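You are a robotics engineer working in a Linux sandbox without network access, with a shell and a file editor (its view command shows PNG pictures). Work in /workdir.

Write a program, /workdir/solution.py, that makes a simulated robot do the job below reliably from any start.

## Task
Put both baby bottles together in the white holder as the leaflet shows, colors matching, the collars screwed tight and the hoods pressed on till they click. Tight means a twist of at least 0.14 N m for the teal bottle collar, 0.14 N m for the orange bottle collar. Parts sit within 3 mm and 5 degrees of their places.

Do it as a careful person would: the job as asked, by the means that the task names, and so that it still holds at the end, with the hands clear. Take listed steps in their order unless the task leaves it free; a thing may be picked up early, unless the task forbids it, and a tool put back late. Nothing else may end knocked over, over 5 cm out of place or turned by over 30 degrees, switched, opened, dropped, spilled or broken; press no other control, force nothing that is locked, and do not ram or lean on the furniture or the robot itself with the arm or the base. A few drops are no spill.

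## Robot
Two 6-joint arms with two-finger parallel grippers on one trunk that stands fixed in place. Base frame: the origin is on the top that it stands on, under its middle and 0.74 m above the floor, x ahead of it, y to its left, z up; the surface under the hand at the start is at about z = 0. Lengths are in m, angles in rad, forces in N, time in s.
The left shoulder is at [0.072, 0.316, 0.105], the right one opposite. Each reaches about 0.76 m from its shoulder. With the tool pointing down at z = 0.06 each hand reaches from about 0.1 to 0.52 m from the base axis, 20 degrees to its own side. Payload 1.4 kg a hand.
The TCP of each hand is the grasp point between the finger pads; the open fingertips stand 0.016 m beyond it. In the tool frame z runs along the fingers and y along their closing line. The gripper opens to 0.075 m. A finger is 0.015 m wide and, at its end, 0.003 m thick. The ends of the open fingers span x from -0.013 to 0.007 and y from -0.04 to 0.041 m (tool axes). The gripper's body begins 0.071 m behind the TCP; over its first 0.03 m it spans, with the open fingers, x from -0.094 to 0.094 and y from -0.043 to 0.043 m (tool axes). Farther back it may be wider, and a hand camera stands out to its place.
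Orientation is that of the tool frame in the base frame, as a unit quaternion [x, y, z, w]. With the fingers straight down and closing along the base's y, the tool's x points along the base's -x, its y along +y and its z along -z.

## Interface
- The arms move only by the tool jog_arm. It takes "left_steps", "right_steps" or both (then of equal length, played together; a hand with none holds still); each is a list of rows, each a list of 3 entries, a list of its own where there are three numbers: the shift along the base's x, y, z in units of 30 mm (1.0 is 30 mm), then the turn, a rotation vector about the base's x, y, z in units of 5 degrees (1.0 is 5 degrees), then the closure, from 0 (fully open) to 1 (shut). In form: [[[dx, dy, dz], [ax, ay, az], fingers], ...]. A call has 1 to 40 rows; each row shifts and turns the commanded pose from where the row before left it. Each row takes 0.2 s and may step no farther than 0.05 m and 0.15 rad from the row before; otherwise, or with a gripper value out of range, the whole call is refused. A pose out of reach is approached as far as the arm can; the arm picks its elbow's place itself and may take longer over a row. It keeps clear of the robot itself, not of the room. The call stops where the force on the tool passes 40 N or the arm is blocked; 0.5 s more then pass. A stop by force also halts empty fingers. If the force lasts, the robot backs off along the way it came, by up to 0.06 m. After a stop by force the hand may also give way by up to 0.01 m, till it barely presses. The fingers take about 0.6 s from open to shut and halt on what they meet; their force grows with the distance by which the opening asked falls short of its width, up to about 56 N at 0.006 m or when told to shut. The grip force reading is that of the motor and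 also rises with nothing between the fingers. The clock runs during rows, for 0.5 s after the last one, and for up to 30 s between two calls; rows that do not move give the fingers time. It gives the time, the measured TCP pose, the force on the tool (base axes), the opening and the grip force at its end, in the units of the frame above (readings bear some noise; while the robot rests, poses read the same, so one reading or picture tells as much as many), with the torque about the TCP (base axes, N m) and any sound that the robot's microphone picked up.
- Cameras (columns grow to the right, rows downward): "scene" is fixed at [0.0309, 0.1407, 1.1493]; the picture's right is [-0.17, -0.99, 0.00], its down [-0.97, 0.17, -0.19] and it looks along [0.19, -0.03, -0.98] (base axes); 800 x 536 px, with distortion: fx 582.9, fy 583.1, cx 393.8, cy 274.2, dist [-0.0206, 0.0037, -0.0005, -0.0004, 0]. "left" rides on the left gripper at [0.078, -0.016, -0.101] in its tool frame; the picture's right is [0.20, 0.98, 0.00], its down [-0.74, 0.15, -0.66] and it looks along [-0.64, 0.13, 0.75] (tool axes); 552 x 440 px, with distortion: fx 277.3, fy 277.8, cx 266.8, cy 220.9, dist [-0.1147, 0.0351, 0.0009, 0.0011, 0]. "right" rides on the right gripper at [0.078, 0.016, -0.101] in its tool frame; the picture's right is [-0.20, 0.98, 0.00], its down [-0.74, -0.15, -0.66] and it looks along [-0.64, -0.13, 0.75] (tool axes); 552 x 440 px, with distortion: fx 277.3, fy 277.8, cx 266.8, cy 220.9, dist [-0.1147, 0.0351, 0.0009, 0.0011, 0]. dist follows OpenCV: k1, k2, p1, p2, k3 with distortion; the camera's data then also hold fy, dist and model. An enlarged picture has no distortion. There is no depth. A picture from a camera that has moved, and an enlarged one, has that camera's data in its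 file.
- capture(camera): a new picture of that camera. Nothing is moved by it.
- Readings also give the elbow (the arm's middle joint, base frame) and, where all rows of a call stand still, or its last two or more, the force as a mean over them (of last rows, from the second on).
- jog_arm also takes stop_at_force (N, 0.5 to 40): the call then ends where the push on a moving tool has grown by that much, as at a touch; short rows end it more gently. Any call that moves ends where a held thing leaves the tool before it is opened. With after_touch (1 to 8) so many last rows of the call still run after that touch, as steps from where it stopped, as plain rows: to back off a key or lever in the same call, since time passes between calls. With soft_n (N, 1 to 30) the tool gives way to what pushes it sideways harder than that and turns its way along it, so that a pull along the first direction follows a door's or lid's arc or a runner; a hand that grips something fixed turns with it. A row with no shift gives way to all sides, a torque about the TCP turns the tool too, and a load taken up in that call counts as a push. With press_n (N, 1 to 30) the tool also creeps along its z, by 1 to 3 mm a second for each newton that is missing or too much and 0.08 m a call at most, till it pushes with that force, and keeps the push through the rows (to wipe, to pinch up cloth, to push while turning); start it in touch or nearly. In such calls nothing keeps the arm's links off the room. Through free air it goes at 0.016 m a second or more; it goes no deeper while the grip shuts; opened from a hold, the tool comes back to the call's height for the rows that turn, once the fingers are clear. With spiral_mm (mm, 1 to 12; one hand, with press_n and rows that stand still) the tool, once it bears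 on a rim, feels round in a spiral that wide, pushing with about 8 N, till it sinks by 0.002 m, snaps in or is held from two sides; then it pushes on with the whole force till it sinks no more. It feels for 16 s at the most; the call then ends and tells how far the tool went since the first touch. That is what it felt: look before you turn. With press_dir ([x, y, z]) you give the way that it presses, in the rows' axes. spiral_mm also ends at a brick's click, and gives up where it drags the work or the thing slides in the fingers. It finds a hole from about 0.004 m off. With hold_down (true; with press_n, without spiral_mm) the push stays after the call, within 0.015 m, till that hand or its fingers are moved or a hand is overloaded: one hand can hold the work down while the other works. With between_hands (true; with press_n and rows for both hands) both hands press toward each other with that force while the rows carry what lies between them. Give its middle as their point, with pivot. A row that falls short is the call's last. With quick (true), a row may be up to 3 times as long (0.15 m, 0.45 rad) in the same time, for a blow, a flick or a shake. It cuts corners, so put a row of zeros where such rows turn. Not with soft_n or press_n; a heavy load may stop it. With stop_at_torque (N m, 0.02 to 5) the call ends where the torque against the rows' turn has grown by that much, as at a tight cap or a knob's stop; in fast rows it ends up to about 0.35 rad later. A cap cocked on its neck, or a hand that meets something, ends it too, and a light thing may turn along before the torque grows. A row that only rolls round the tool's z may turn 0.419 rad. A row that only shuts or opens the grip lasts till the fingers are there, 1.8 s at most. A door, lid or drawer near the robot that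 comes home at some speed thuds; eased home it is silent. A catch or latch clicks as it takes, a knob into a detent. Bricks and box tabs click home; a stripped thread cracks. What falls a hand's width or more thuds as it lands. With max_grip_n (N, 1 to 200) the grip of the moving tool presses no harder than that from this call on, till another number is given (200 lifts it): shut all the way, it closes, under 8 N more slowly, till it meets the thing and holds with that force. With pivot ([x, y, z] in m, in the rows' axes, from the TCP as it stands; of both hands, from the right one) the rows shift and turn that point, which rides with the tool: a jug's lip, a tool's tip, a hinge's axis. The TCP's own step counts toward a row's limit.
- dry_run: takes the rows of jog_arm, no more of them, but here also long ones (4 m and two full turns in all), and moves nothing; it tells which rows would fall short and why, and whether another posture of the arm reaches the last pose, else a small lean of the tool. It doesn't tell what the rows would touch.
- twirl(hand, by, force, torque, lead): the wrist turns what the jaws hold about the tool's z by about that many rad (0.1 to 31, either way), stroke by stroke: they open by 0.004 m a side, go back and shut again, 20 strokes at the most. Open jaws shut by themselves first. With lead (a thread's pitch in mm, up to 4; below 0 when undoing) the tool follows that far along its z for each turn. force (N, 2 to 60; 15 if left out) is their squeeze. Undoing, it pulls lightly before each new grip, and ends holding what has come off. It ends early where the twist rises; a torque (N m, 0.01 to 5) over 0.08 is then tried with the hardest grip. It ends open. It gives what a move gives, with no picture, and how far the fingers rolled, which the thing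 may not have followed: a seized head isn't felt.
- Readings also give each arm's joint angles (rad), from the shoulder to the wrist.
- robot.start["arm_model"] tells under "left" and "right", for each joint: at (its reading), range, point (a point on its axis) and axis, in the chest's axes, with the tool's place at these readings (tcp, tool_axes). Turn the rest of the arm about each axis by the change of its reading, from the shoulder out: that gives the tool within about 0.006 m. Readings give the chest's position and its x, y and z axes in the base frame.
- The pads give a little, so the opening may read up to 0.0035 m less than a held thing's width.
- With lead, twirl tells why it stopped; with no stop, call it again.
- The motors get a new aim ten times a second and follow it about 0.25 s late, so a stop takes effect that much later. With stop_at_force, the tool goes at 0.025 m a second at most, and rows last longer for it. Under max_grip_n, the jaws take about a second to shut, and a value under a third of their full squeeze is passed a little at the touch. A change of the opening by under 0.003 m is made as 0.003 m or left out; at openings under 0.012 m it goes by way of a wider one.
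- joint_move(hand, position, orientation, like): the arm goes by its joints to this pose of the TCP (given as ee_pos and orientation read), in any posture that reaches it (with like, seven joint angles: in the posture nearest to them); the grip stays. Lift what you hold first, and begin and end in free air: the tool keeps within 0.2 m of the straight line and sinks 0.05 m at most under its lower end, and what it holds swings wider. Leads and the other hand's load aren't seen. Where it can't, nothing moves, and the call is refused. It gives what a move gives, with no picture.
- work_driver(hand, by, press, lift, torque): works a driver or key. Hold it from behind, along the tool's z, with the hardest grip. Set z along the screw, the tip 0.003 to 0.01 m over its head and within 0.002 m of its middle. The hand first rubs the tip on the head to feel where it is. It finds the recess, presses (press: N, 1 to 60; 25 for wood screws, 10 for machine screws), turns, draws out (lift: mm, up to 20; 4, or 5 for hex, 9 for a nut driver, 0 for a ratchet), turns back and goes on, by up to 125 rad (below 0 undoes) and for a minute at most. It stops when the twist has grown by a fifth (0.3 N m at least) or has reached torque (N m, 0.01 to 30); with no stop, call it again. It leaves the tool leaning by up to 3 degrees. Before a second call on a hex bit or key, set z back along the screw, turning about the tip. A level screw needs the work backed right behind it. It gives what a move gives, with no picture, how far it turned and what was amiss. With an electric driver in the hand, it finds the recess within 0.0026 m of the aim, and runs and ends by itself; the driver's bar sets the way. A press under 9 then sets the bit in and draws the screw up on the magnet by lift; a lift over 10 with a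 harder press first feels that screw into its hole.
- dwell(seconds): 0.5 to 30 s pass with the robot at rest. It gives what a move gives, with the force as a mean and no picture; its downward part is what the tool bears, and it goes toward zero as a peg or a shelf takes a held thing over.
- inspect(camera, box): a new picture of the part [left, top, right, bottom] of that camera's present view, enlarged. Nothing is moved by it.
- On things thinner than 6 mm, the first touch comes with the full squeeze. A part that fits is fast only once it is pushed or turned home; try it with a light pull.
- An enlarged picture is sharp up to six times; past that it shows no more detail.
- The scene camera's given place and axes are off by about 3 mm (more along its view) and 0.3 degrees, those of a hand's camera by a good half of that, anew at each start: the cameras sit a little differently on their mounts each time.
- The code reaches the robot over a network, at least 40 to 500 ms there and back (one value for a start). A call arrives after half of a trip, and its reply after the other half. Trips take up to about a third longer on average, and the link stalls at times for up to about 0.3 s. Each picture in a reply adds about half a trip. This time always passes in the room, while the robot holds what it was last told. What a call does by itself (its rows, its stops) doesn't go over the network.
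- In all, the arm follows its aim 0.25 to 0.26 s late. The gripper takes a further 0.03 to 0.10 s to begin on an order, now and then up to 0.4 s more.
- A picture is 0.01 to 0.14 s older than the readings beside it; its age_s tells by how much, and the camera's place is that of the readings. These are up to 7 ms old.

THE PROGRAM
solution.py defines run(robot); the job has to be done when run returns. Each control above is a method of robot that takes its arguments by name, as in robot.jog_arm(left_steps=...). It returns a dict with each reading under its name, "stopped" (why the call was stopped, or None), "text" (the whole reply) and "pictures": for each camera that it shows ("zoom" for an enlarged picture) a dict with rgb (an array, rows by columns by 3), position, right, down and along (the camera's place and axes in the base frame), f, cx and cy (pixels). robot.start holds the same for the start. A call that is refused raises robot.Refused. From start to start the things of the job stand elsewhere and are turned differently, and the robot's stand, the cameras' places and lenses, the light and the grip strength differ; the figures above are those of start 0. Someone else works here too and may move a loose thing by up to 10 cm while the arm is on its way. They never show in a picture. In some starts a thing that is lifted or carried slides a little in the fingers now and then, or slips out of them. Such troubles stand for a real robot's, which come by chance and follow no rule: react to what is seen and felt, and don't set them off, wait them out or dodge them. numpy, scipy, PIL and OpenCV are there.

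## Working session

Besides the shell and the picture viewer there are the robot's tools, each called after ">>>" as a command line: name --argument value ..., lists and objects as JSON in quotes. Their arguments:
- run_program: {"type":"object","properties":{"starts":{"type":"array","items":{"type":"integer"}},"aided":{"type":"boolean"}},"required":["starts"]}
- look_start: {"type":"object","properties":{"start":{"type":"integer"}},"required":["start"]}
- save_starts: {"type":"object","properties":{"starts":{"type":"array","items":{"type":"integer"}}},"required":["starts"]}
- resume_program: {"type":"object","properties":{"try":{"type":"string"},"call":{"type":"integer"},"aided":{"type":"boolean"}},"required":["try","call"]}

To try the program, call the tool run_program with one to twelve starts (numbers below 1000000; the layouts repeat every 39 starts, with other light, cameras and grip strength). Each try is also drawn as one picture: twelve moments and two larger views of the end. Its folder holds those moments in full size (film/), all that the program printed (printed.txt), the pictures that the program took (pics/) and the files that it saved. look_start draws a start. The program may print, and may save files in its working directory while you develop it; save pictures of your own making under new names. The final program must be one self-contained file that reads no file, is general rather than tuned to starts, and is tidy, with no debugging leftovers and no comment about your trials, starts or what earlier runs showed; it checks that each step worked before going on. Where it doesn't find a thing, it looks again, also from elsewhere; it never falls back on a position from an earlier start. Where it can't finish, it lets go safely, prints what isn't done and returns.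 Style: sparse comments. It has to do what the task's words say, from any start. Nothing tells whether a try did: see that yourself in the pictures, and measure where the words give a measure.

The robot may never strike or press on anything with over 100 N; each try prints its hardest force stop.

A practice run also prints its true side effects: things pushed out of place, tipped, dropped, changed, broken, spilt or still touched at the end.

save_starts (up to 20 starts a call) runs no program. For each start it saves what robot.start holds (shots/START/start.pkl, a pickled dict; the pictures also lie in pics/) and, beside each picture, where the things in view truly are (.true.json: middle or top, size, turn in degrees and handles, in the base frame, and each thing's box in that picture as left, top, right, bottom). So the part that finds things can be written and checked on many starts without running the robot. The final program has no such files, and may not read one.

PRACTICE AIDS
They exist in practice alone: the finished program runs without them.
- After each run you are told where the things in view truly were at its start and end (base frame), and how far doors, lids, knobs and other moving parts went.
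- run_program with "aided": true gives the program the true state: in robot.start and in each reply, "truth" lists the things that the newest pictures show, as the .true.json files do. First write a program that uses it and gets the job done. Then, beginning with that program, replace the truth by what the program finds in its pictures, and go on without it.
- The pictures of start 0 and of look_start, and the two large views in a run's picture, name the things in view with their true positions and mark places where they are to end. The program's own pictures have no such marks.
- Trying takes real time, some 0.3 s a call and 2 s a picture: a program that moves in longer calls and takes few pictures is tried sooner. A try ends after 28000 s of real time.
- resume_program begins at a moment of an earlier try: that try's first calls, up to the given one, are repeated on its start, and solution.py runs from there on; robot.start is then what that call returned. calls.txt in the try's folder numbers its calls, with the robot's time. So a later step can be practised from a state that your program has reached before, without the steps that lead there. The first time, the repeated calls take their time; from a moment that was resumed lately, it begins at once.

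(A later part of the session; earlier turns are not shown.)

View /workdir/v/m0.png

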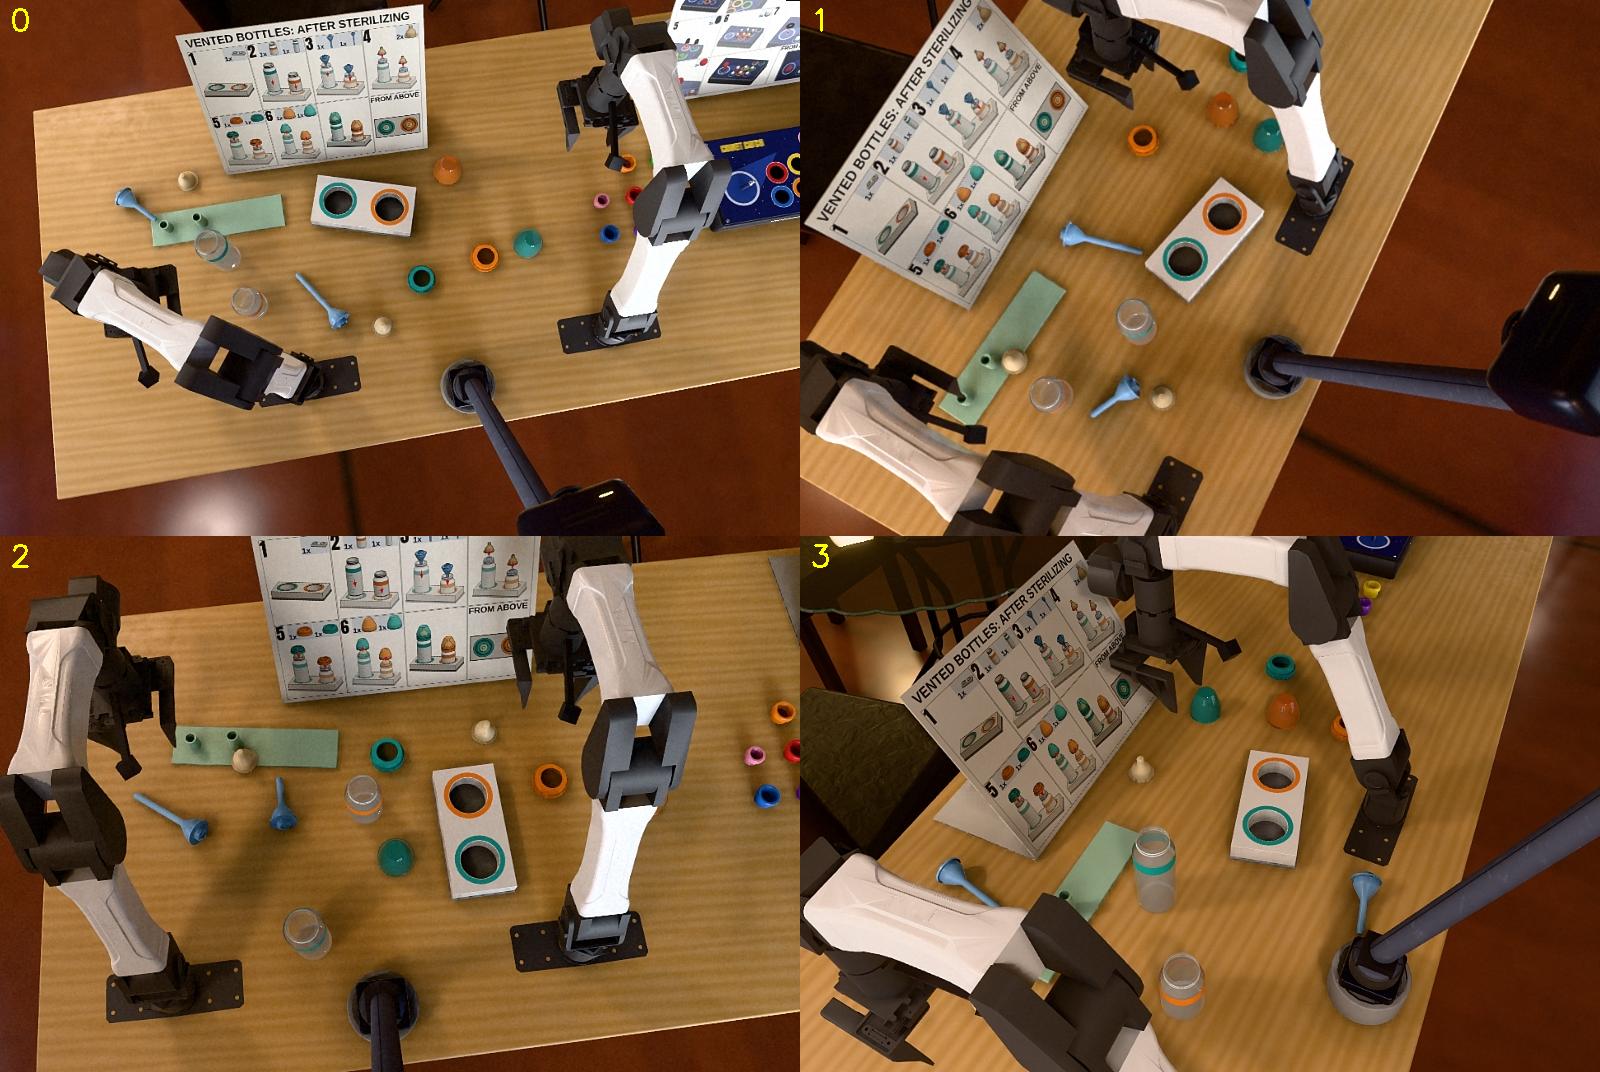

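View /workdir/v/m4.png

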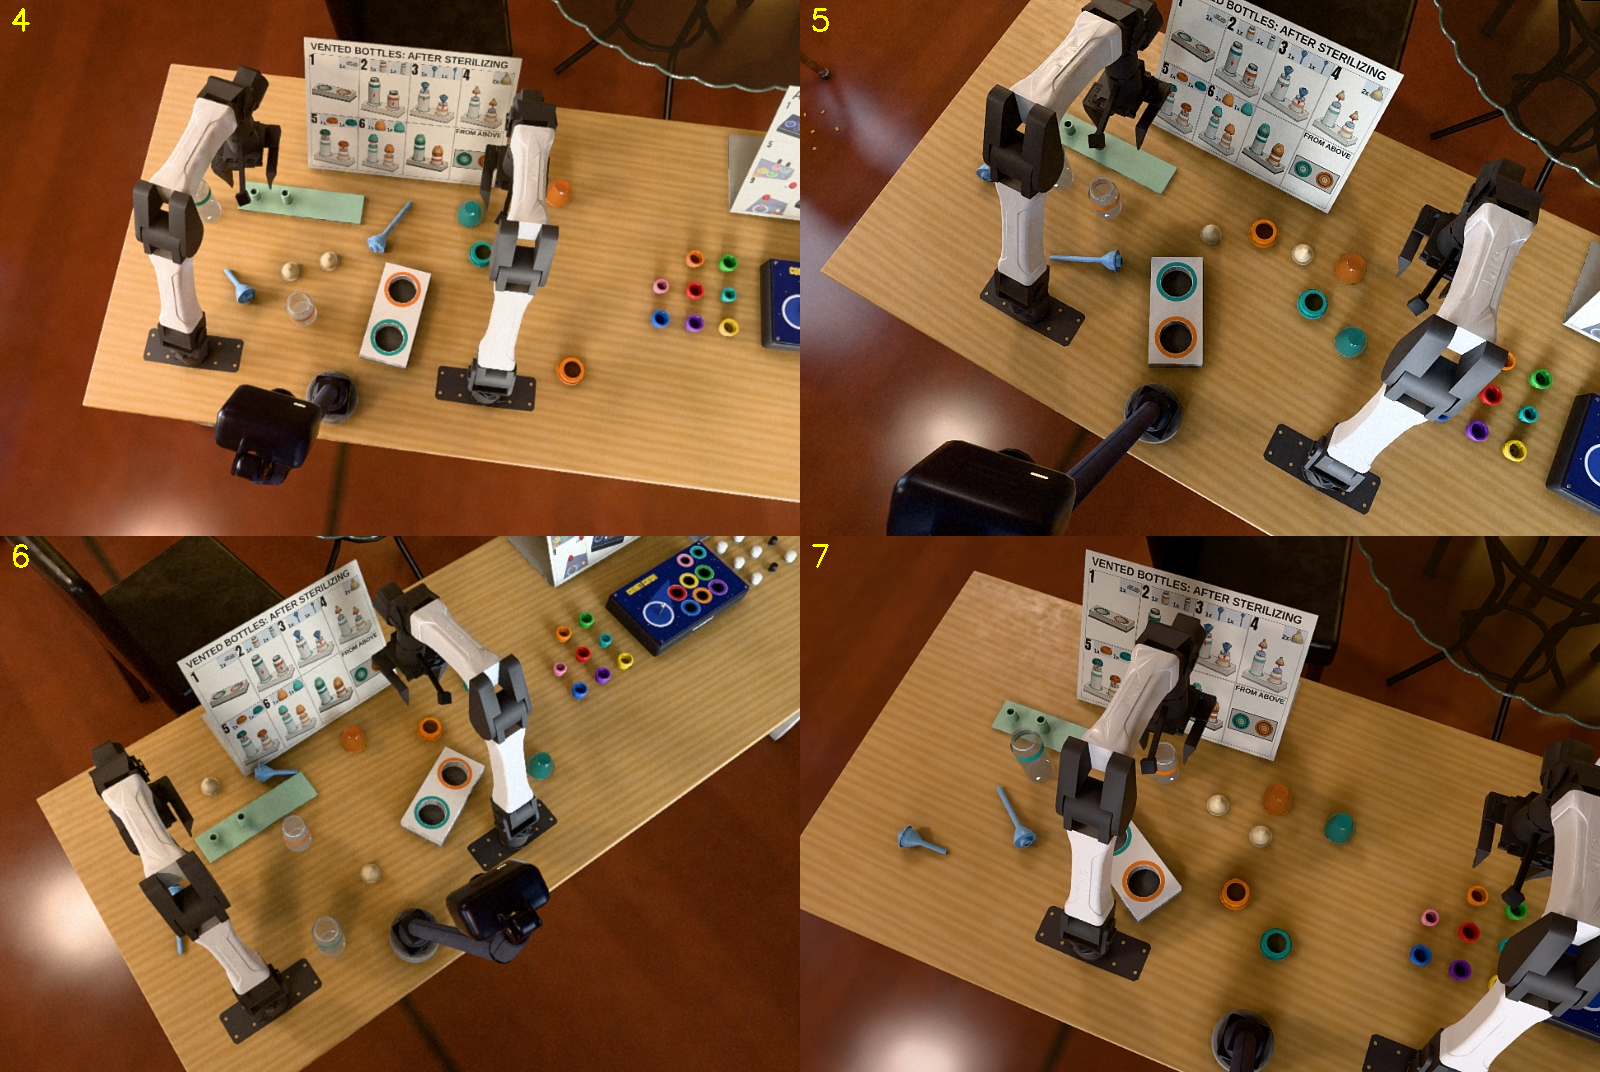

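```bash
cd /workdir; cat > mont2.py <<'E'
import pickle,numpy as np,cv2
for k in (8,24):
    ims=[]
    for s in range(k,k+16):
        if s<39:
            d=pickle.load(open(f'shots/{s}/start.pkl','rb'))
            im=cv2.resize(d['pictures']['scene']['rgb'][:,:,::-1],(480,322),interpolation=cv2.INTER_AREA)
            cv2.putText(im,str(s),(10,30),0,1,(0,255,255),2)
        else: im=np.zeros_like(ims[0])
        ims.append(im)
    cv2.imwrite(f'v/mm{k}.png',np.vstack([np.hstack(ims[i:i+4]) for i in range(0,16,4)]))
E
python3 mont2.py
cat > stats.py <<'E'
import pickle,json,sys,numpy as np,collections
S=collections.defaultdict(list)
for s in range(39):
    t=json.load(open(f'shots/{s}/pics/000_scene.true.json'))['things']
    d=pickle.load(open(f'shots/{s}/start.pkl','rb'))
    row=[]
    for o in t:
        S[o['name']].append(o['centre']+[o['yaw'],o['tilt']])
    g=lambda n:' '.join('(%.2f,%.2f%s)'%(o['centre'][0],o['centre'][1],(',%d'%o['yaw'] if 'tube' in n or 'holder' in n else '')) for o in t if o['name']==n)
    print(s,'H',g('bottle holder'),'B',g('tall baby bottle'),g('short baby bottle'),'V',g('long vent tube'),g('short vent tube'),'T',g('wide teat'),'C',g('teal bottle collar'),g('orange bottle collar'),'D',g('teal bottle hood'),g('orange bottle hood'),'L',g('leaflet'),'S',g('drying stand'))
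for k,v in S.items():
    v=np.array(v);print(k,len(v),v.min(0),v.max(0))
E
python3 stats.py
```

```text
0 H (0.39,0.14,-107) B (0.33,0.42) (0.22,0.38) V (0.21,0.25,-54) (0.46,0.59,135) T (0.50,0.49) (0.14,0.14) C (0.22,0.05) (0.24,-0.09) D (0.26,-0.18) (0.43,-0.04) L  S 
1 H (0.20,-0.14,-103) B (0.23,0.04) (0.30,0.20) V (0.35,-0.06,106) (0.21,0.16,-25) T (0.39,0.18) (0.14,0.12) C (0.29,-0.49) (0.38,-0.26) D (0.18,-0.37) (0.28,-0.38) L (0.60,-0.07) S (0.41,0.17)
2 H (0.25,-0.17,1) B (0.11,0.09) (0.31,-0.01) V (0.33,0.30,-40) (0.33,0.12,-84) T (0.41,0.18) (0.41,-0.22) C (0.39,-0.05) (0.32,-0.30) D (0.22,-0.04) (0.27,-0.45) L (0.60,-0.10) S (0.43,0.16)
3 H (0.22,-0.23,-76) B (0.31,-0.01) (0.21,0.12) V (0.54,0.10,78) (0.04,-0.12,15) T (0.44,0.22) (0.44,-0.21) C (0.33,-0.56) (0.17,-0.46) D (0.41,-0.39) (0.28,-0.44) L (0.60,-0.20) S (0.41,0.04)
4 H (0.18,-0.10,-8) B (0.36,0.33) (0.17,0.09) V (0.38,-0.07,63) (0.21,0.24,-40) T (0.28,0.05) (0.25,0.13) C (0.34,-0.27) (0.12,-0.47) D (0.43,-0.23) (0.50,-0.42) L (0.59,-0.07) S (0.41,0.14)
5 H (0.18,0.06,-152) B (0.31,0.40) (0.30,0.28) V (0.19,0.26,26) (0.27,0.53,-64) T (0.35,0.07) (0.40,-0.10) C (0.32,-0.16) (0.40,-0.01) D (0.29,-0.25) (0.41,-0.19) L  S (0.41,0.34)
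6 H (0.21,-0.23,-64) B (0.09,0.14) (0.31,0.08) V (0.30,0.37,63) (0.47,0.04,-64) T (0.53,0.17) (0.16,-0.00) C (0.40,-0.46) (0.36,-0.30) D (0.15,-0.45) (0.44,-0.15) L (0.60,-0.11) S (0.41,0.12)
7 H (0.22,0.30,-122) B (0.33,0.54) (0.41,0.31) V (0.22,0.54,-36) (0.11,0.67,179) T (0.39,0.19) (0.36,0.09) C (0.17,-0.00) (0.23,0.10) D (0.42,-0.04) (0.43,0.08) L  S 
8 H (0.30,-0.10,-86) B (0.19,-0.04) (0.32,0.09) V (0.41,0.29,-163) (0.18,0.13,-170) T (0.56,0.17) (0.41,-0.07) C (0.43,-0.35) (0.17,-0.28) D (0.44,-0.25) (0.16,-0.17) L (0.60,-0.10) S (0.41,0.14)
9 H (0.30,0.18,-93) B (0.20,0.34) (0.42,0.17) V (0.32,0.41,-177) (0.14,0.47,18) T (0.51,0.43) (0.43,0.08) C (0.33,-0.03) (0.20,0.12) D (0.21,-0.04) (0.49,-0.19) L  S 
10 H (0.23,0.21,4) B (0.20,0.32) (0.33,0.41) V (0.15,0.64,-57) (0.31,0.59,-171) T (0.16,0.43) (0.43,0.24) C (0.31,0.09) (0.18,0.07) D (0.40,0.16) (0.34,-0.06) L  S (0.41,0.43)
11 H (0.23,0.12,96) B (0.20,0.37) (0.53,0.33) V (0.40,0.32,137) (0.26,0.49,-39) T (0.43,-0.06) (0.30,0.39) C (0.15,-0.32) (0.32,-0.15) D (0.14,-0.13) (0.39,-0.29) L  S 
12 H (0.31,0.23,90) B (0.28,0.53) (0.16,0.19) V (0.12,0.56,-100) (0.17,0.67,-176) T (0.45,0.37) (0.12,0.44) C (0.24,0.01) (0.38,-0.06) D (0.17,0.10) (0.44,0.19) L  S 
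13 H (0.26,-0.10,-90) B (0.20,0.34) (0.32,0.08) V (0.13,0.04,-159) (0.17,0.21,99) T (0.49,0.20) (0.37,-0.19) C (0.31,-0.36) (0.20,-0.34) D (0.17,-0.50) (0.40,-0.38) L (0.58,-0.08) S (0.41,0.14)
14 H (0.30,0.07,-92) B (0.17,0.34) (0.19,0.04) V (0.26,0.24,65) (0.35,0.49,38) T (0.41,0.13) (0.57,0.46) C (0.23,-0.09) (0.35,-0.12) D (0.12,-0.20) (0.46,-0.15) L  S (0.41,0.34)
15 H (0.30,-0.14,-4) B (0.22,0.21) (0.29,-0.02) V (0.61,0.22,-155) (0.34,0.32,117) T (0.16,-0.01) (0.27,0.11) C (0.30,-0.39) (0.12,-0.15) D (0.44,-0.32) (0.40,-0.43) L (0.60,-0.10) S (0.41,0.14)
16 H (0.15,-0.03,115) B (0.37,0.56) (0.30,0.46) V (0.37,0.01,177) (0.38,0.49,95) T (0.29,0.12) (0.21,0.45) C (0.20,-0.27) (0.26,0.27) D (0.33,-0.11) (0.38,-0.29) L  S (0.41,0.34)
17 H (0.28,0.12,96) B (0.12,0.43) (0.13,0.18) V (0.30,0.38,-54) (0.25,0.52,-19) T (0.42,0.21) (0.14,0.02) C (0.33,-0.13) (0.39,-0.02) D (0.42,0.07) (0.05,-0.10) L  S (0.42,0.32)
18 H (0.32,-0.09,-78) B (0.59,0.25) (0.17,-0.04) V (0.24,0.29,146) (0.51,0.31,-4) T (0.13,0.04) (0.35,0.45) C (0.14,-0.16) (0.15,-0.35) D (0.26,-0.43) (0.32,-0.30) L (0.60,-0.06) S (0.41,0.23)
19 H (0.39,0.15,-92) B (0.26,0.73) (0.29,0.51) V (0.14,0.45,120) (0.58,0.57,-74) T (0.44,0.54) (0.27,0.59) C (0.09,0.10) (0.42,0.35) D (0.28,0.30) (0.24,-0.10) L  S 
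20 H (0.29,-0.22,-90) B (0.42,-0.17) (0.27,-0.00) V (0.33,0.13,-162) (0.43,0.23,90) T (0.39,-0.09) (0.43,-0.29) C (0.35,-0.53) (0.13,-0.48) D (0.14,-0.15) (0.30,-0.39) L (0.59,-0.21) S (0.42,0.03)
21 H (0.28,-0.26,-149) B (0.10,0.09) (0.17,-0.08) V (0.42,0.03,81) (0.15,0.20,89) T (0.38,0.26) (0.30,-0.01) C (0.38,-0.46) (0.20,-0.42) D (0.38,-0.59) (0.14,-0.54) L  S (0.41,0.04)
22 H (0.29,0.23,-85) B (0.28,0.56) (0.18,0.55) V (0.18,0.30,175) (0.38,0.53,20) T (0.30,0.39) (0.41,0.19) C (0.14,-0.07) (0.24,0.03) D (0.49,-0.05) (0.15,0.04) L (0.58,0.24) S (0.41,0.43)
23 H (0.24,-0.07,-14) B (0.18,0.11) (0.41,-0.11) V (0.43,0.35,22) (0.55,0.36,171) T (0.22,0.37) (0.33,0.12) C (0.18,-0.37) (0.48,-0.32) D (0.33,-0.23) (0.19,-0.20) L (0.58,-0.01) S (0.34,0.25)
24 H (0.21,-0.02,-42) B (0.32,0.42) (0.32,0.53) V (0.26,0.32,-110) (0.20,0.16,154) T (0.59,0.31) (0.29,0.17) C (0.40,-0.16) (0.27,-0.34) D (0.41,-0.34) (0.37,-0.04) L  S (0.41,0.28)
25 H (0.36,0.07,170) B (0.53,0.36) (0.28,0.22) V (0.34,0.26,174) (0.17,0.26,26) T (0.23,0.39) (0.44,0.49) C (0.29,-0.29) (0.44,-0.05) D (0.11,-0.04) (0.36,-0.08) L  S 
26 H (0.32,0.16,88) B (0.19,0.31) (0.27,0.42) V (0.42,0.67,37) (0.46,0.23,10) T (0.18,0.58) (0.18,0.20) C (0.17,0.00) (0.25,-0.07) D (0.14,-0.18) (0.42,-0.03) L  S (0.41,0.43)
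27 H (0.14,0.08,-77) B (0.29,0.49) (0.34,0.05) V (0.45,0.23,180) (0.29,0.39,-11) T (0.44,0.04) (0.45,-0.04) C (0.41,-0.21) (0.26,-0.04) D (0.36,-0.10) (0.24,-0.33) L (0.60,0.10) S (0.45,0.37)
28 H (0.29,0.07,-90) B (0.59,0.35) (0.10,0.12) V (0.33,0.24,106) (0.19,0.27,-140) T (0.20,0.39) (0.48,0.35) C (0.24,-0.20) (0.25,-0.33) D (0.43,0.07) (0.13,-0.06) L  S (0.41,0.28)
29 H (0.29,0.00,-90) B (0.52,0.30) (0.20,0.18) V (0.31,0.23,-25) (0.45,0.18,-97) T (0.19,0.27) (0.28,-0.21) C (0.37,-0.19) (0.17,-0.02) D (0.43,-0.29) (0.19,-0.35) L  S (0.41,0.23)
30 H (0.18,-0.00,-117) B (0.62,0.28) (0.28,0.21) V (0.22,0.43,67) (0.44,0.05,74) T (0.36,0.00) (0.16,0.23) C (0.29,-0.18) (0.39,-0.09) D (0.43,-0.21) (0.13,-0.19) L (0.61,-0.00) S (0.41,0.23)
31 H (0.36,-0.15,148) B (0.18,-0.03) (0.18,0.10) V (0.37,0.15,-176) (0.28,0.00,90) T (0.41,0.39) C (0.32,-0.45) (0.20,-0.36) D (0.18,-0.19) (0.31,-0.34) L (0.60,-0.16) S (0.44,0.15)
32 H (0.17,0.03,-178) B (0.29,0.46) (0.32,0.17) V (0.35,-0.04,-6) (0.35,0.28,140) T (0.53,0.27) (0.30,0.38) C (0.40,-0.34) (0.34,-0.19) D (0.07,-0.13) (0.44,-0.05) L  S (0.41,0.23)
33 H (0.28,-0.11,-84) B (0.10,-0.02) (0.13,0.09) V (0.32,0.06,80) (0.47,0.29,-177) T (0.34,0.32) (0.39,-0.20) C (0.15,-0.42) (0.20,-0.31) D (0.31,-0.37) (0.41,-0.09) L (0.57,-0.04) S (0.41,0.14)
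34 H (0.22,-0.03,-116) B (0.32,0.15) (0.23,0.20) V (0.55,0.26,134) (0.33,0.36,-90) T (0.43,0.05) (0.08,0.10) C (0.07,-0.11) (0.28,-0.37) D (0.31,-0.23) (0.40,-0.03) L (0.59,-0.03) S (0.41,0.23)
35 H (0.32,-0.23,-92) B (0.27,0.10) (0.45,-0.15) V (0.33,0.25,177) (0.08,-0.11,88) T (0.32,-0.00) (0.43,-0.30) C (0.15,-0.46) (0.26,-0.53) D (0.42,-0.46) (0.13,-0.18) L (0.60,-0.16) S (0.41,0.04)
36 H (0.33,-0.10,16) B (0.21,0.21) (0.30,0.07) V (0.26,0.34,164) (0.16,0.09,-110) T (0.13,-0.07) (0.41,0.07) C (0.19,-0.25) (0.34,-0.28) D (0.34,-0.44) (0.44,-0.35) L (0.58,-0.07) S (0.41,0.13)
37 H (0.28,0.11,-86) B (0.22,0.42) (0.42,0.03) V (0.45,0.38,-180) (0.25,0.29,33) T (0.39,0.13) (0.10,0.15) C (0.18,-0.17) (0.15,0.02) D (0.36,-0.07) (0.41,-0.19) L (0.60,0.10) S (0.42,0.39)
38 H (0.28,0.02,-89) B (0.31,0.46) (0.12,-0.02) V (0.30,0.26,-117) (0.58,0.26,-85) T (0.41,0.03) (0.06,0.16) C (0.27,-0.33) (0.12,0.07) D (0.40,-0.07) (0.23,-0.18) L (0.58,-0.03) S (0.41,0.23)
bottle holder 39 [ 1.36e-01 -2.64e-01  1.60e-02 -1.78e+02  0.00e+00] [3.86e-01 2.99e-01 1.60e-02 1.70e+02 0.00e+00]
tall baby bottle 39 [ 8.50e-02 -1.71e-01  2.70e-02 -1.72e+02  0.00e+00] [6.24e-01 7.28e-01 7.00e-02 1.74e+02 9.00e+01]
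long vent tube 39 [ 1.23e-01 -6.90e-02  1.30e-02 -1.80e+02  8.00e+01] [6.13e-01 6.67e-01 1.70e-02 1.80e+02 8.50e+01]
wide teat 77 [ 6.00e-02 -2.96e-01  1.20e-02 -1.80e+02  0.00e+00] [5.89e-01 5.91e-01 2.50e-02 1.77e+02 1.15e+02]
short baby bottle 39 [ 1.01e-01 -1.55e-01  4.50e-02 -1.68e+02  0.00e+00] [5.28e-01 5.45e-01 4.50e-02 1.73e+02 0.00e+00]
short vent tube 39 [ 3.90e-02 -1.16e-01  1.30e-02 -1.77e+02  7.40e+01] [5.81e-01 6.68e-01 1.70e-02 1.79e+02 8.20e+01]
teal bottle collar 39 [ 6.90e-02 -5.61e-01  1.00e-02 -1.79e+02  0.00e+00] [4.31e-01 1.01e-01 1.00e-02 1.75e+02 0.00e+00]
teal bottle hood 39 [ 7.50e-02 -5.95e-01  2.40e-02 -1.48e+02  0.00e+00] [4.88e-01 3.03e-01 2.40e-02 1.80e+02 0.00e+00]
orange bottle collar 39 [ 1.16e-01 -5.30e-01  1.00e-02 -1.78e+02  0.00e+00] [4.83e-01 3.49e-01 1.00e-02 1.79e+02 0.00e+00]
orange bottle hood 39 [ 5.20e-02 -5.38e-01  2.40e-02 -1.73e+02  0.00e+00] [5.01e-01 1.87e-01 2.40e-02 1.60e+02 0.00e+00]
pink button rim 31 [ 3.15e-01 -7.40e-01  1.20e-02 -9.00e+01  0.00e+00] [ 3.15e-01 -2.40e-01  1.20e-02 -9.00e+01  0.00e+00]
orange button rim 34 [ 3.85e-01 -7.10e-01  1.20e-02 -9.00e+01  0.00e+00] [ 3.85e-01 -3.10e-01  1.20e-02 -9.00e+01  0.00e+00]
red button rim 21 [ 3.15e-01 -8.10e-01  1.20e-02 -9.00e+01  0.00e+00] [ 3.15e-01 -3.10e-01  1.20e-02 -9.00e+01  0.00e+00]
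blue button rim 27 [ 2.45e-01 -7.40e-01  1.20e-02 -9.00e+01  0.00e+00] [ 2.45e-01 -3.40e-01  1.20e-02 -9.00e+01  0.00e+00]
green button rim 8 [ 3.85e-01 -6.80e-01  1.20e-02 -9.00e+01  0.00e+00] [ 3.85e-01 -3.80e-01  1.20e-02 -9.00e+01  0.00e+00]
drying stand 32 [ 3.39e-01  3.30e-02  2.30e-02 -1.04e+02  0.00e+00] [ 4.47e-01  4.35e-01  2.30e-02 -8.60e+01  0.00e+00]
leaflet 21 [  0.57   -0.215   0.133 -91.      0.   ] [  0.608   0.244   0.133 -87.      0.   ]
teal button rim 5 [ 3.15e-01 -6.80e-01  1.20e-02 -9.00e+01  0.00e+00] [ 3.15e-01 -3.80e-01  1.20e-02 -9.00e+01  0.00e+00]
purple button rim 4 [ 2.45e-01 -8.10e-01  1.20e-02 -9.00e+01  0.00e+00] [ 2.45e-01 -5.10e-01  1.20e-02 -9.00e+01  0.00e+00]
```

View /workdir/v/mm8.png

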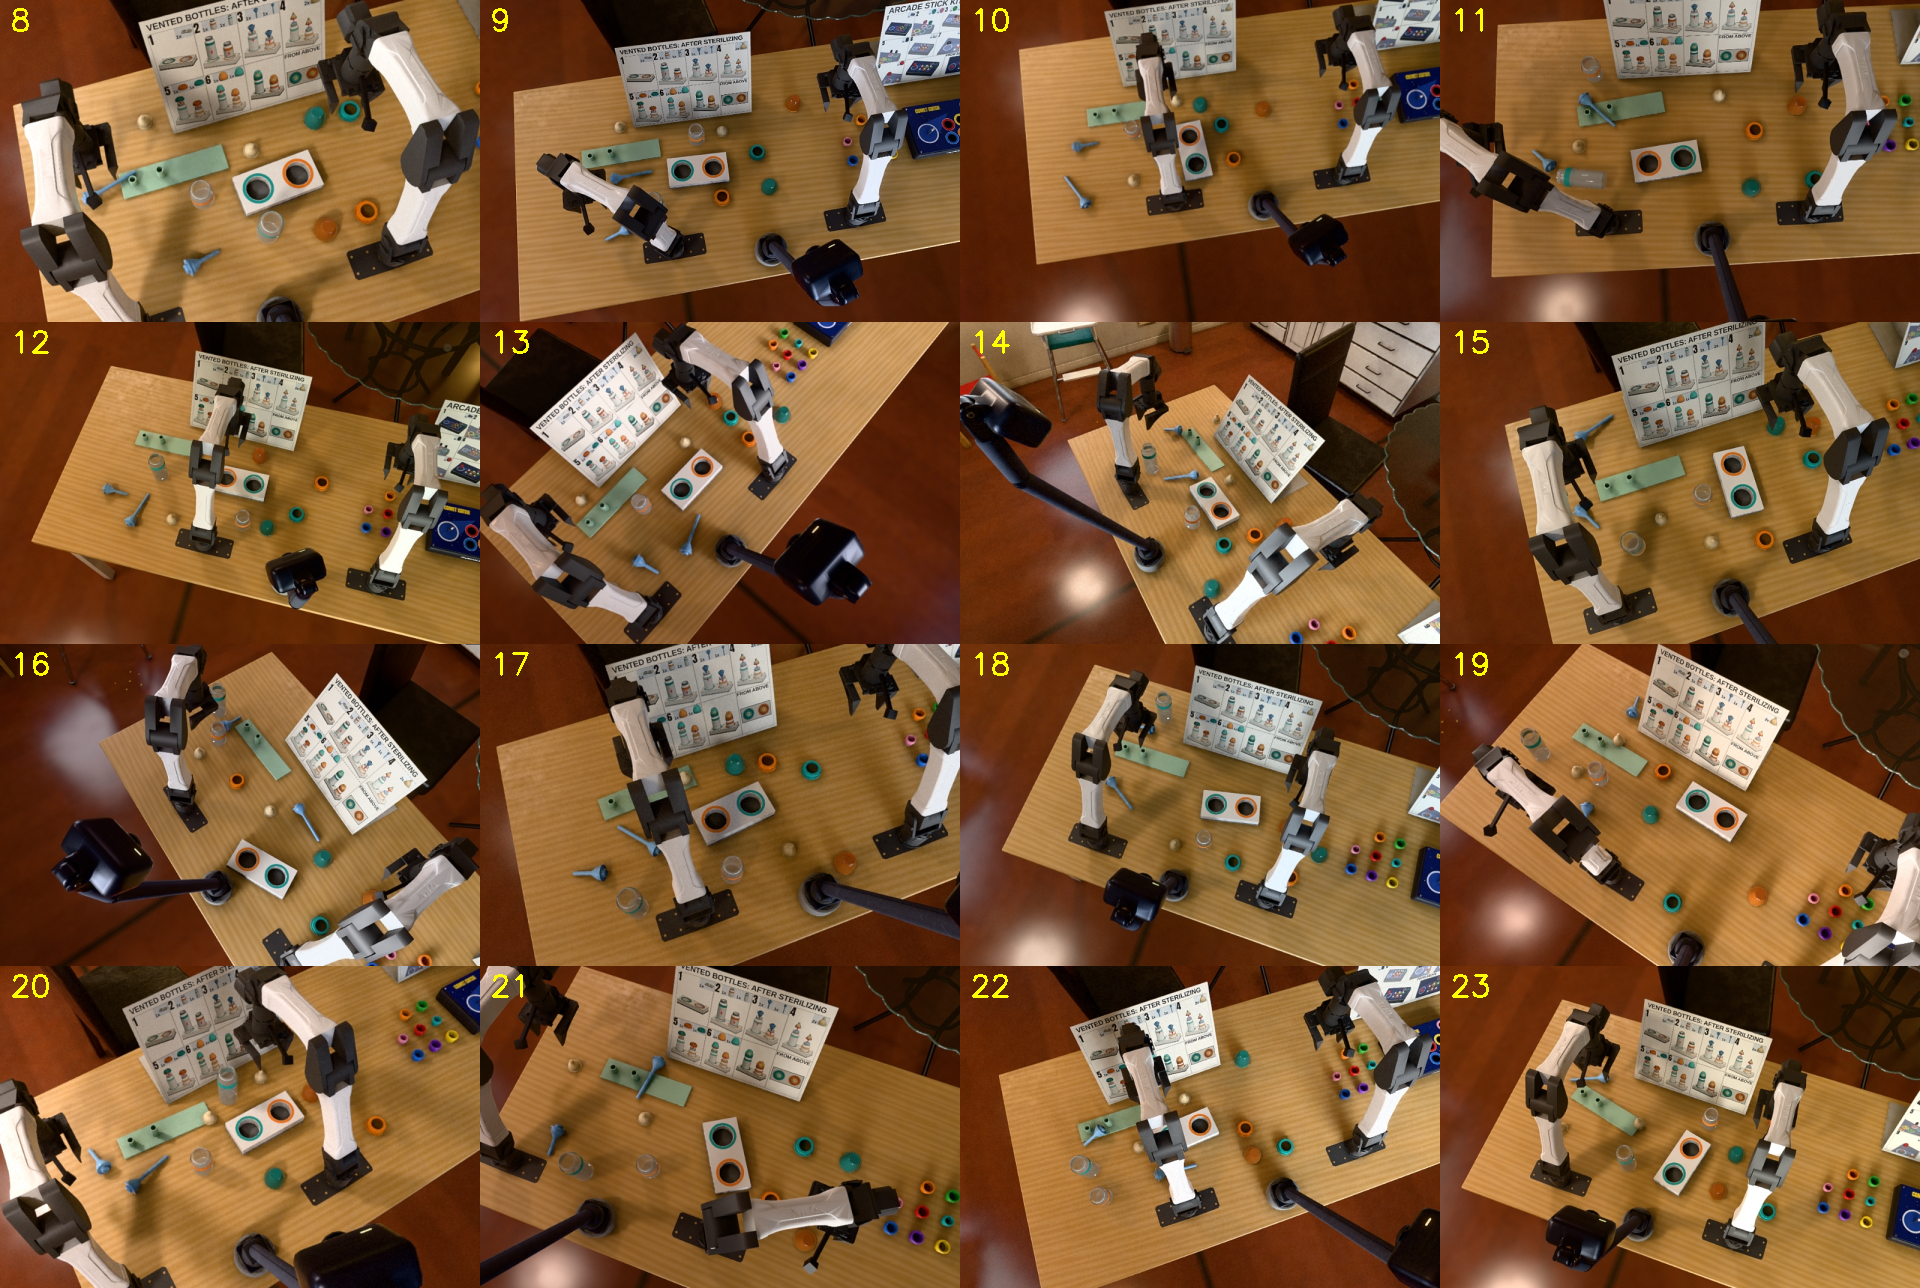

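View /workdir/v/mm24.png

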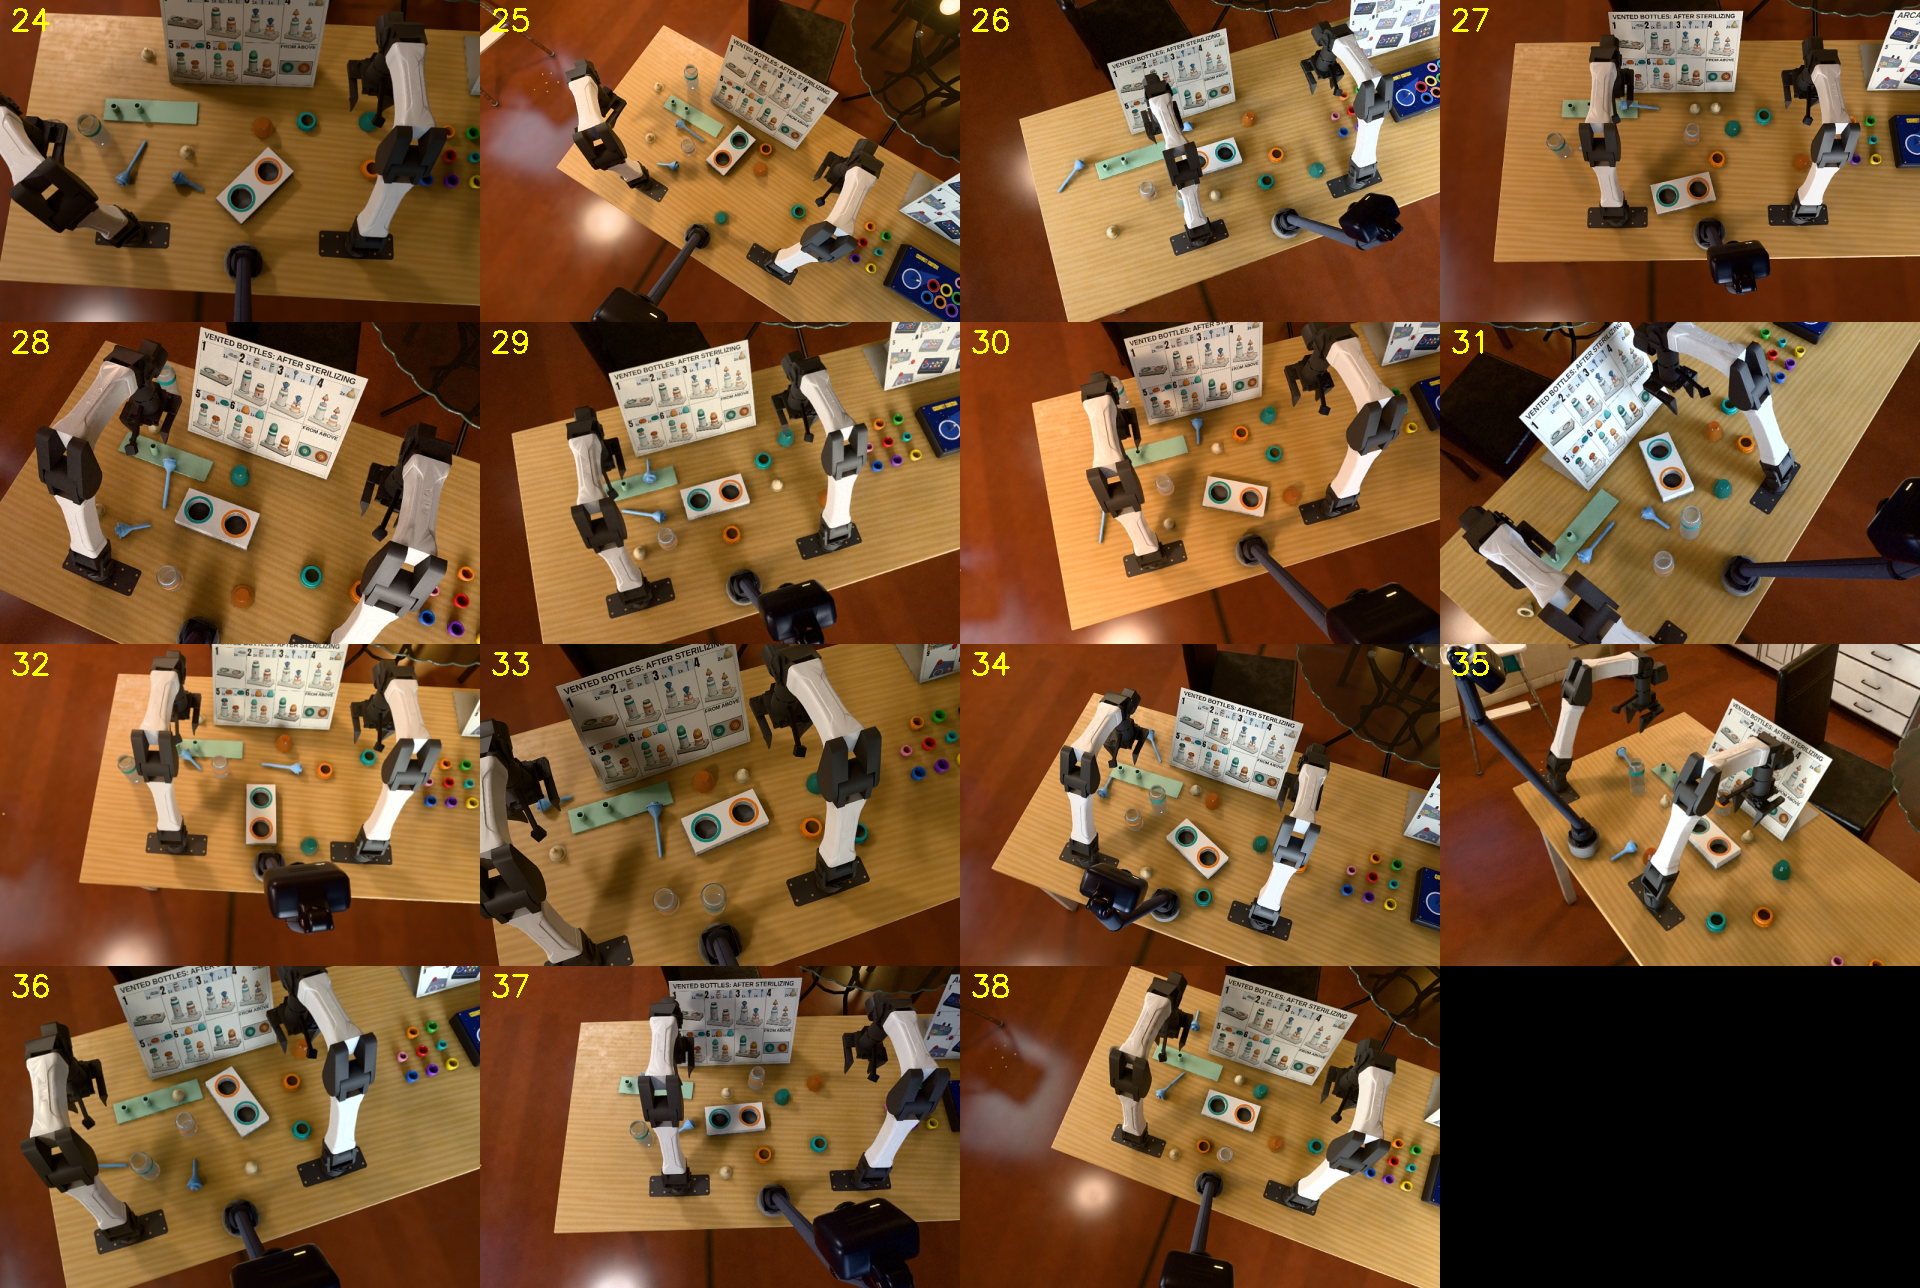

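```bash
cd /workdir; python3 - <<'E'
import json
for s in range(39):
    seen={}
    for c in ('scene','left','right'):
        for o in json.load(open(f'shots/{s}/pics/000_{c}.true.json'))['things']:
            seen[(o['name'],tuple(o['centre']))]=o
    for o in seen.values():
        if ('tube' not in o['name'] and o['tilt']!=0) or ('tube' in o['name'] and (o['centre'][2]>0.0135)) or (o['name']=='wide teat' and o['centre'][2]!=0.019): print(s,o)
E
cat > solution.py <<'E'
import numpy as np, cv2
def run(robot):
    print(robot.start.keys())
    print(robot.start.get('truth'))
    r=robot.inspect(camera='scene',box=[170,0,310,100])
    print(r['text'], {k:(v['rgb'].shape,v['f']) for k,v in r['pictures'].items()})
    robot.inspect(camera='scene',box=[290,0,430,100])
    robot.inspect(camera='scene',box=[190,80,330,180])
    robot.inspect(camera='scene',box=[295,80,435,180])
    robot.inspect(camera='scene',box=[300,160,430,250])
    robot.inspect(camera='scene',box=[280,260,420,350])
    robot.inspect(camera='scene',box=[400,210,560,310])
    robot.inspect(camera='scene',box=[100,160,260,280])
    r=robot.inspect(camera='left',box=[0,70,150,210])
    print(r['text'], {k:{a:b for a,b in v.items() if a!='rgb'} for k,v in r['pictures'].items()})
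E
```

```text
0 {'name': 'short vent tube', 'centre': [0.462, 0.589, 0.017], 'size': [0.042, 0.042, 0.091], 'yaw': 135.0, 'tilt': 82, 'foot_top_z': [-0.01, 0.043]}
1 {'name': 'wide teat', 'centre': [0.386, 0.183, 0.025], 'size': [0.042, 0.042, 0.038], 'yaw': 120.0, 'tilt': 0, 'foot_top_z': [0.006, 0.044]}
2 {'name': 'wide teat', 'centre': [0.41, 0.179, 0.025], 'size': [0.042, 0.042, 0.038], 'yaw': -176.0, 'tilt': 0, 'foot_top_z': [0.006, 0.044]}
8 {'name': 'long vent tube', 'centre': [0.415, 0.294, 0.016], 'size': [0.042, 0.042, 0.141], 'yaw': -163.0, 'tilt': 85, 'foot_top_z': [-0.01, 0.043]}
11 {'name': 'tall baby bottle', 'centre': [0.195, 0.372, 0.027], 'size': [0.056, 0.056, 0.14], 'yaw': 170.0, 'tilt': 90, 'foot_top_z': [-0.009, 0.063]}
11 {'name': 'long vent tube', 'centre': [0.403, 0.322, 0.015], 'size': [0.042, 0.042, 0.141], 'yaw': 137.0, 'tilt': 85, 'foot_top_z': [-0.017, 0.047]}
14 {'name': 'short vent tube', 'centre': [0.354, 0.492, 0.017], 'size': [0.042, 0.042, 0.091], 'yaw': 38.0, 'tilt': 74, 'foot_top_z': [-0.016, 0.05]}
17 {'name': 'wide teat', 'centre': [0.424, 0.214, 0.025], 'size': [0.042, 0.042, 0.038], 'yaw': 30.0, 'tilt': 0, 'foot_top_z': [0.006, 0.044]}
19 {'name': 'wide teat', 'centre': [0.441, 0.539, 0.023], 'size': [0.042, 0.042, 0.038], 'yaw': -148.0, 'tilt': 13, 'foot_top_z': [-0.002, 0.048]}
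20 {'name': 'wide teat', 'centre': [0.388, -0.091, 0.025], 'size': [0.042, 0.042, 0.038], 'yaw': -161.0, 'tilt': 0, 'foot_top_z': [0.006, 0.044], 'box': [501, 26, 554, 93]}
21 {'name': 'long vent tube', 'centre': [0.422, 0.027, 0.015], 'size': [0.042, 0.042, 0.141], 'yaw': 81.0, 'tilt': 85, 'foot_top_z': [-0.017, 0.047]}
22 {'name': 'short vent tube', 'centre': [0.379, 0.525, 0.017], 'size': [0.042, 0.042, 0.091], 'yaw': 20.0, 'tilt': 74, 'foot_top_z': [-0.016, 0.05]}
23 {'name': 'wide teat', 'centre': [0.325, 0.122, 0.025], 'size': [0.042, 0.042, 0.038], 'yaw': 0.0, 'tilt': 0, 'foot_top_z': [0.006, 0.044]}
27 {'name': 'long vent tube', 'centre': [0.45, 0.232, 0.016], 'size': [0.042, 0.042, 0.141], 'yaw': 180.0, 'tilt': 80, 'foot_top_z': [-0.021, 0.054]}
28 {'name': 'long vent tube', 'centre': [0.333, 0.24, 0.017], 'size': [0.042, 0.042, 0.141], 'yaw': 106.0, 'tilt': 80, 'foot_top_z': [-0.016, 0.05]}
29 {'name': 'short vent tube', 'centre': [0.445, 0.179, 0.017], 'size': [0.042, 0.042, 0.091], 'yaw': -97.0, 'tilt': 74, 'foot_top_z': [-0.016, 0.05]}
31 {'name': 'wide teat', 'centre': [0.406, 0.39, 0.012], 'size': [0.042, 0.042, 0.038], 'yaw': -22.0, 'tilt': 115, 'foot_top_z': [-0.02, 0.043]}
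32 {'name': 'short vent tube', 'centre': [0.355, 0.275, 0.017], 'size': [0.042, 0.042, 0.091], 'yaw': 140.0, 'tilt': 74, 'foot_top_z': [-0.016, 0.05]}
33 {'name': 'long vent tube', 'centre': [0.315, 0.06, 0.017], 'size': [0.042, 0.042, 0.141], 'yaw': 80.0, 'tilt': 80, 'foot_top_z': [-0.016, 0.05]}
33 {'name': 'short vent tube', 'centre': [0.475, 0.295, 0.014], 'size': [0.042, 0.042, 0.091], 'yaw': -177.0, 'tilt': 78, 'foot_top_z': [-0.016, 0.044]}
36 {'name': 'wide teat', 'centre': [0.409, 0.067, 0.025], 'size': [0.042, 0.042, 0.038], 'yaw': -89.0, 'tilt': 0, 'foot_top_z': [0.006, 0.044]}
37 {'name': 'long vent tube', 'centre': [0.45, 0.378, 0.016], 'size': [0.042, 0.042, 0.141], 'yaw': -180.0, 'tilt': 80, 'foot_top_z': [-0.021, 0.054]}
```

>>> run_program --starts '[0]' --aided true

```text
start 0: the program ran to its end; ended at 2 s after 9 calls; force stops 0; side effects: none; picture: runs/003_start0/film.png
truly, at the start (base frame, m): bottle holder middle [0.385, 0.137, 0.016], turned -107.0 degrees; tall baby bottle middle [0.329, 0.425, 0.07], turned -85.0 degrees; long vent tube middle [0.214, 0.253, 0.013], turned -54.0 degrees; wide teat middle [0.504, 0.487, 0.019], turned 59.0 degrees; short baby bottle middle [0.224, 0.384, 0.045], turned 131.0 degrees; short vent tube middle [0.462, 0.589, 0.017], turned 135.0 degrees; wide teat middle [0.141, 0.14, 0.019], turned -16.0 degrees; teal bottle collar middle [0.219, 0.049, 0.01], turned 161.0 degrees; teal bottle hood middle [0.256, -0.176, 0.024], turned -146.0 degrees; orange bottle collar middle [0.241, -0.085, 0.01], turned -75.0 degrees; orange bottle hood middle [0.434, -0.045, 0.024], turned 85.0 degrees; pink button rim middle [0.315, -0.34, 0.012], turned -90.0 degrees; orange button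 rim middle [0.385, -0.41, 0.012], turned -90.0 degrees; red button rim middle [0.315, -0.41, 0.012], turned -90.0 degrees; blue button rim middle [0.245, -0.34, 0.012], turned -90.0 degrees; green button rim middle [0.385, -0.48, 0.012], turned -90.0 degrees
truly, at the end (base frame, m): bottle holder middle [0.385, 0.137, 0.016], turned -107.0 degrees; tall baby bottle middle [0.329, 0.425, 0.07], turned -85.0 degrees; long vent tube middle [0.214, 0.253, 0.013], turned -54.0 degrees; wide teat middle [0.504, 0.487, 0.019], turned 59.0 degrees; short baby bottle middle [0.224, 0.384, 0.045], turned 131.0 degrees; short vent tube middle [0.462, 0.589, 0.017], turned 135.0 degrees; wide teat middle [0.141, 0.14, 0.019], turned -16.0 degrees; teal bottle collar middle [0.219, 0.049, 0.01], turned 161.0 degrees; teal bottle hood middle [0.256, -0.176, 0.024], turned -146.0 degrees; orange bottle collar middle [0.241, -0.085, 0.01], turned -75.0 degrees; orange bottle hood middle [0.434, -0.045, 0.024], turned 85.0 degrees; pink button rim middle [0.315, -0.34, 0.012], turned -90.0 degrees; orange button rim middle [0.385, -0.41, 0.012], turned -90.0 degrees; red button rim middle [0.315, -0.41, 0.012], turned -90.0 degrees; blue button rim middle [0.245, -0.34, 0.012], turned -90.0 degrees; green button rim middle [0.385, -0.48, 0.012], turned -90.0 degrees
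], 'size': [0.056, 0.056, 0.14], 'yaw': -85.0, 'tilt': 0, 'foot_top_z': [0.0, 0.14]}, {'name': 'long vent tube', 'centre': [0.214, 0.253, 0.013], 'size': [0.042, 0.042, 0.141], 'yaw': -54.0, 'tilt': 83, 'foot_top_z': [-0.021, 0.047]}, {'name': 'wide teat', 'centre': [0.504, 0.487, 0.019], 'size': [0.042, 0.042, 0.038], 'yaw': 59.0, 'tilt': 0, 'foot_top_z': [0.0, 0.038]}, {'name': 'short baby bottle', 'centre': [0.224, 0.384, 0.045], 'size': [0.056, 0.056, 0.09], 'yaw': 131.0, 'tilt': 0, 'foot_top_z': [0.0, 0.09]}, {'name': 'short vent tube', 'centre': [0.462, 0.589, 0.017], 'size': [0.042, 0.042, 0.091], 'yaw': 135.0, 'tilt': 82, 'foot_top_z': [-0.01, 0.043]}, {'name': 'wide teat', 'centre': [0.141, 0.14, 0.019], 'size': [0.042, 0.042, 0.038], 'yaw': -16.0, 'tilt': 0, 'foot_top_z': [0.0, 0.038]}, {'name': 'teal bottle collar', 'centre': [0.219, 0.049, 0.01], 'size': [0.056, 0.056, 0.02], 'yaw': 161.0, 'tilt': 0, 'foot_top_z': [0.0, 0.02]}, {'name': 'teal bottle hood', 'centre': [0.256, -0.176, 0.024], 'size': [0.056, 0.056, 0.048], 'yaw': -146.0, 'tilt': 0, 'foot_top_z': [0.0, 0.048]}, {'name': 'orange bottle collar', 'centre': [0.241, -0.085, 0.01], 'size': [0.056, 0.056, 0.02], 'yaw': -75.0, 'tilt': 0, 'foot_top_z': [0.0, 0.02]}, {'name': 'orange bottle hood', 'centre': [0.434, -0.045, 0.024], 'size': [0.056, 0.056, 0.048], 'yaw': 85.0, 'tilt': 0, 'foot_top_z': [0.0, 0.048]}, {'name': 'pink button rim', 'centre': [0.315, -0.34, 0.012], 'size': [0.029, 0.028, 0.024], 'yaw': -90.0, 'tilt': 0, 'foot_top_z': [0.0, 0.024]}, {'name': 'orange button rim', 'centre': [0.385, -0.41, 0.012], 'size': [0.035, 0.033, 0.024], 'yaw': -90.0, 'tilt': 0, 'foot_top_z': [0.0, 0.024]}, {'name': 'red button rim', 'centre': [0.315, -0.41, 0.012], 'size': [0.035, 0.033, 0.024], 'yaw': -90.0, 'tilt':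 0, 'foot_top_z': [0.0, 0.024]}, {'name': 'blue button rim', 'centre': [0.245, -0.34, 0.012], 'size': [0.035, 0.033, 0.024], 'yaw': -90.0, 'tilt': 0, 'foot_top_z': [0.0, 0.024]}, {'name': 'green button rim', 'centre': [0.385, -0.48, 0.012], 'size': [0.035, 0.033, 0.024], 'yaw': -90.0, 'tilt': 0, 'foot_top_z': [0.0, 0.024]}]
5.31 times; it has an f, cx and cy of its own {'zoom': ((538, 800, 3), 3093.6)}
2.84 times; it has an f, cx and cy of its own {'zoom': {'position': array([0.1108, 0.5104, 0.2317]), 'right': array([-0.2041,  0.9789,  0.0038]), 'down': array([0.7373, 0.1511, 0.6585]), 'along': array([ 0.6439,  0.1373, -0.7526]), 'f': 787.6, 'cx': 865.4, 'cy': 474.5, 'age_s': 0.041}}
```

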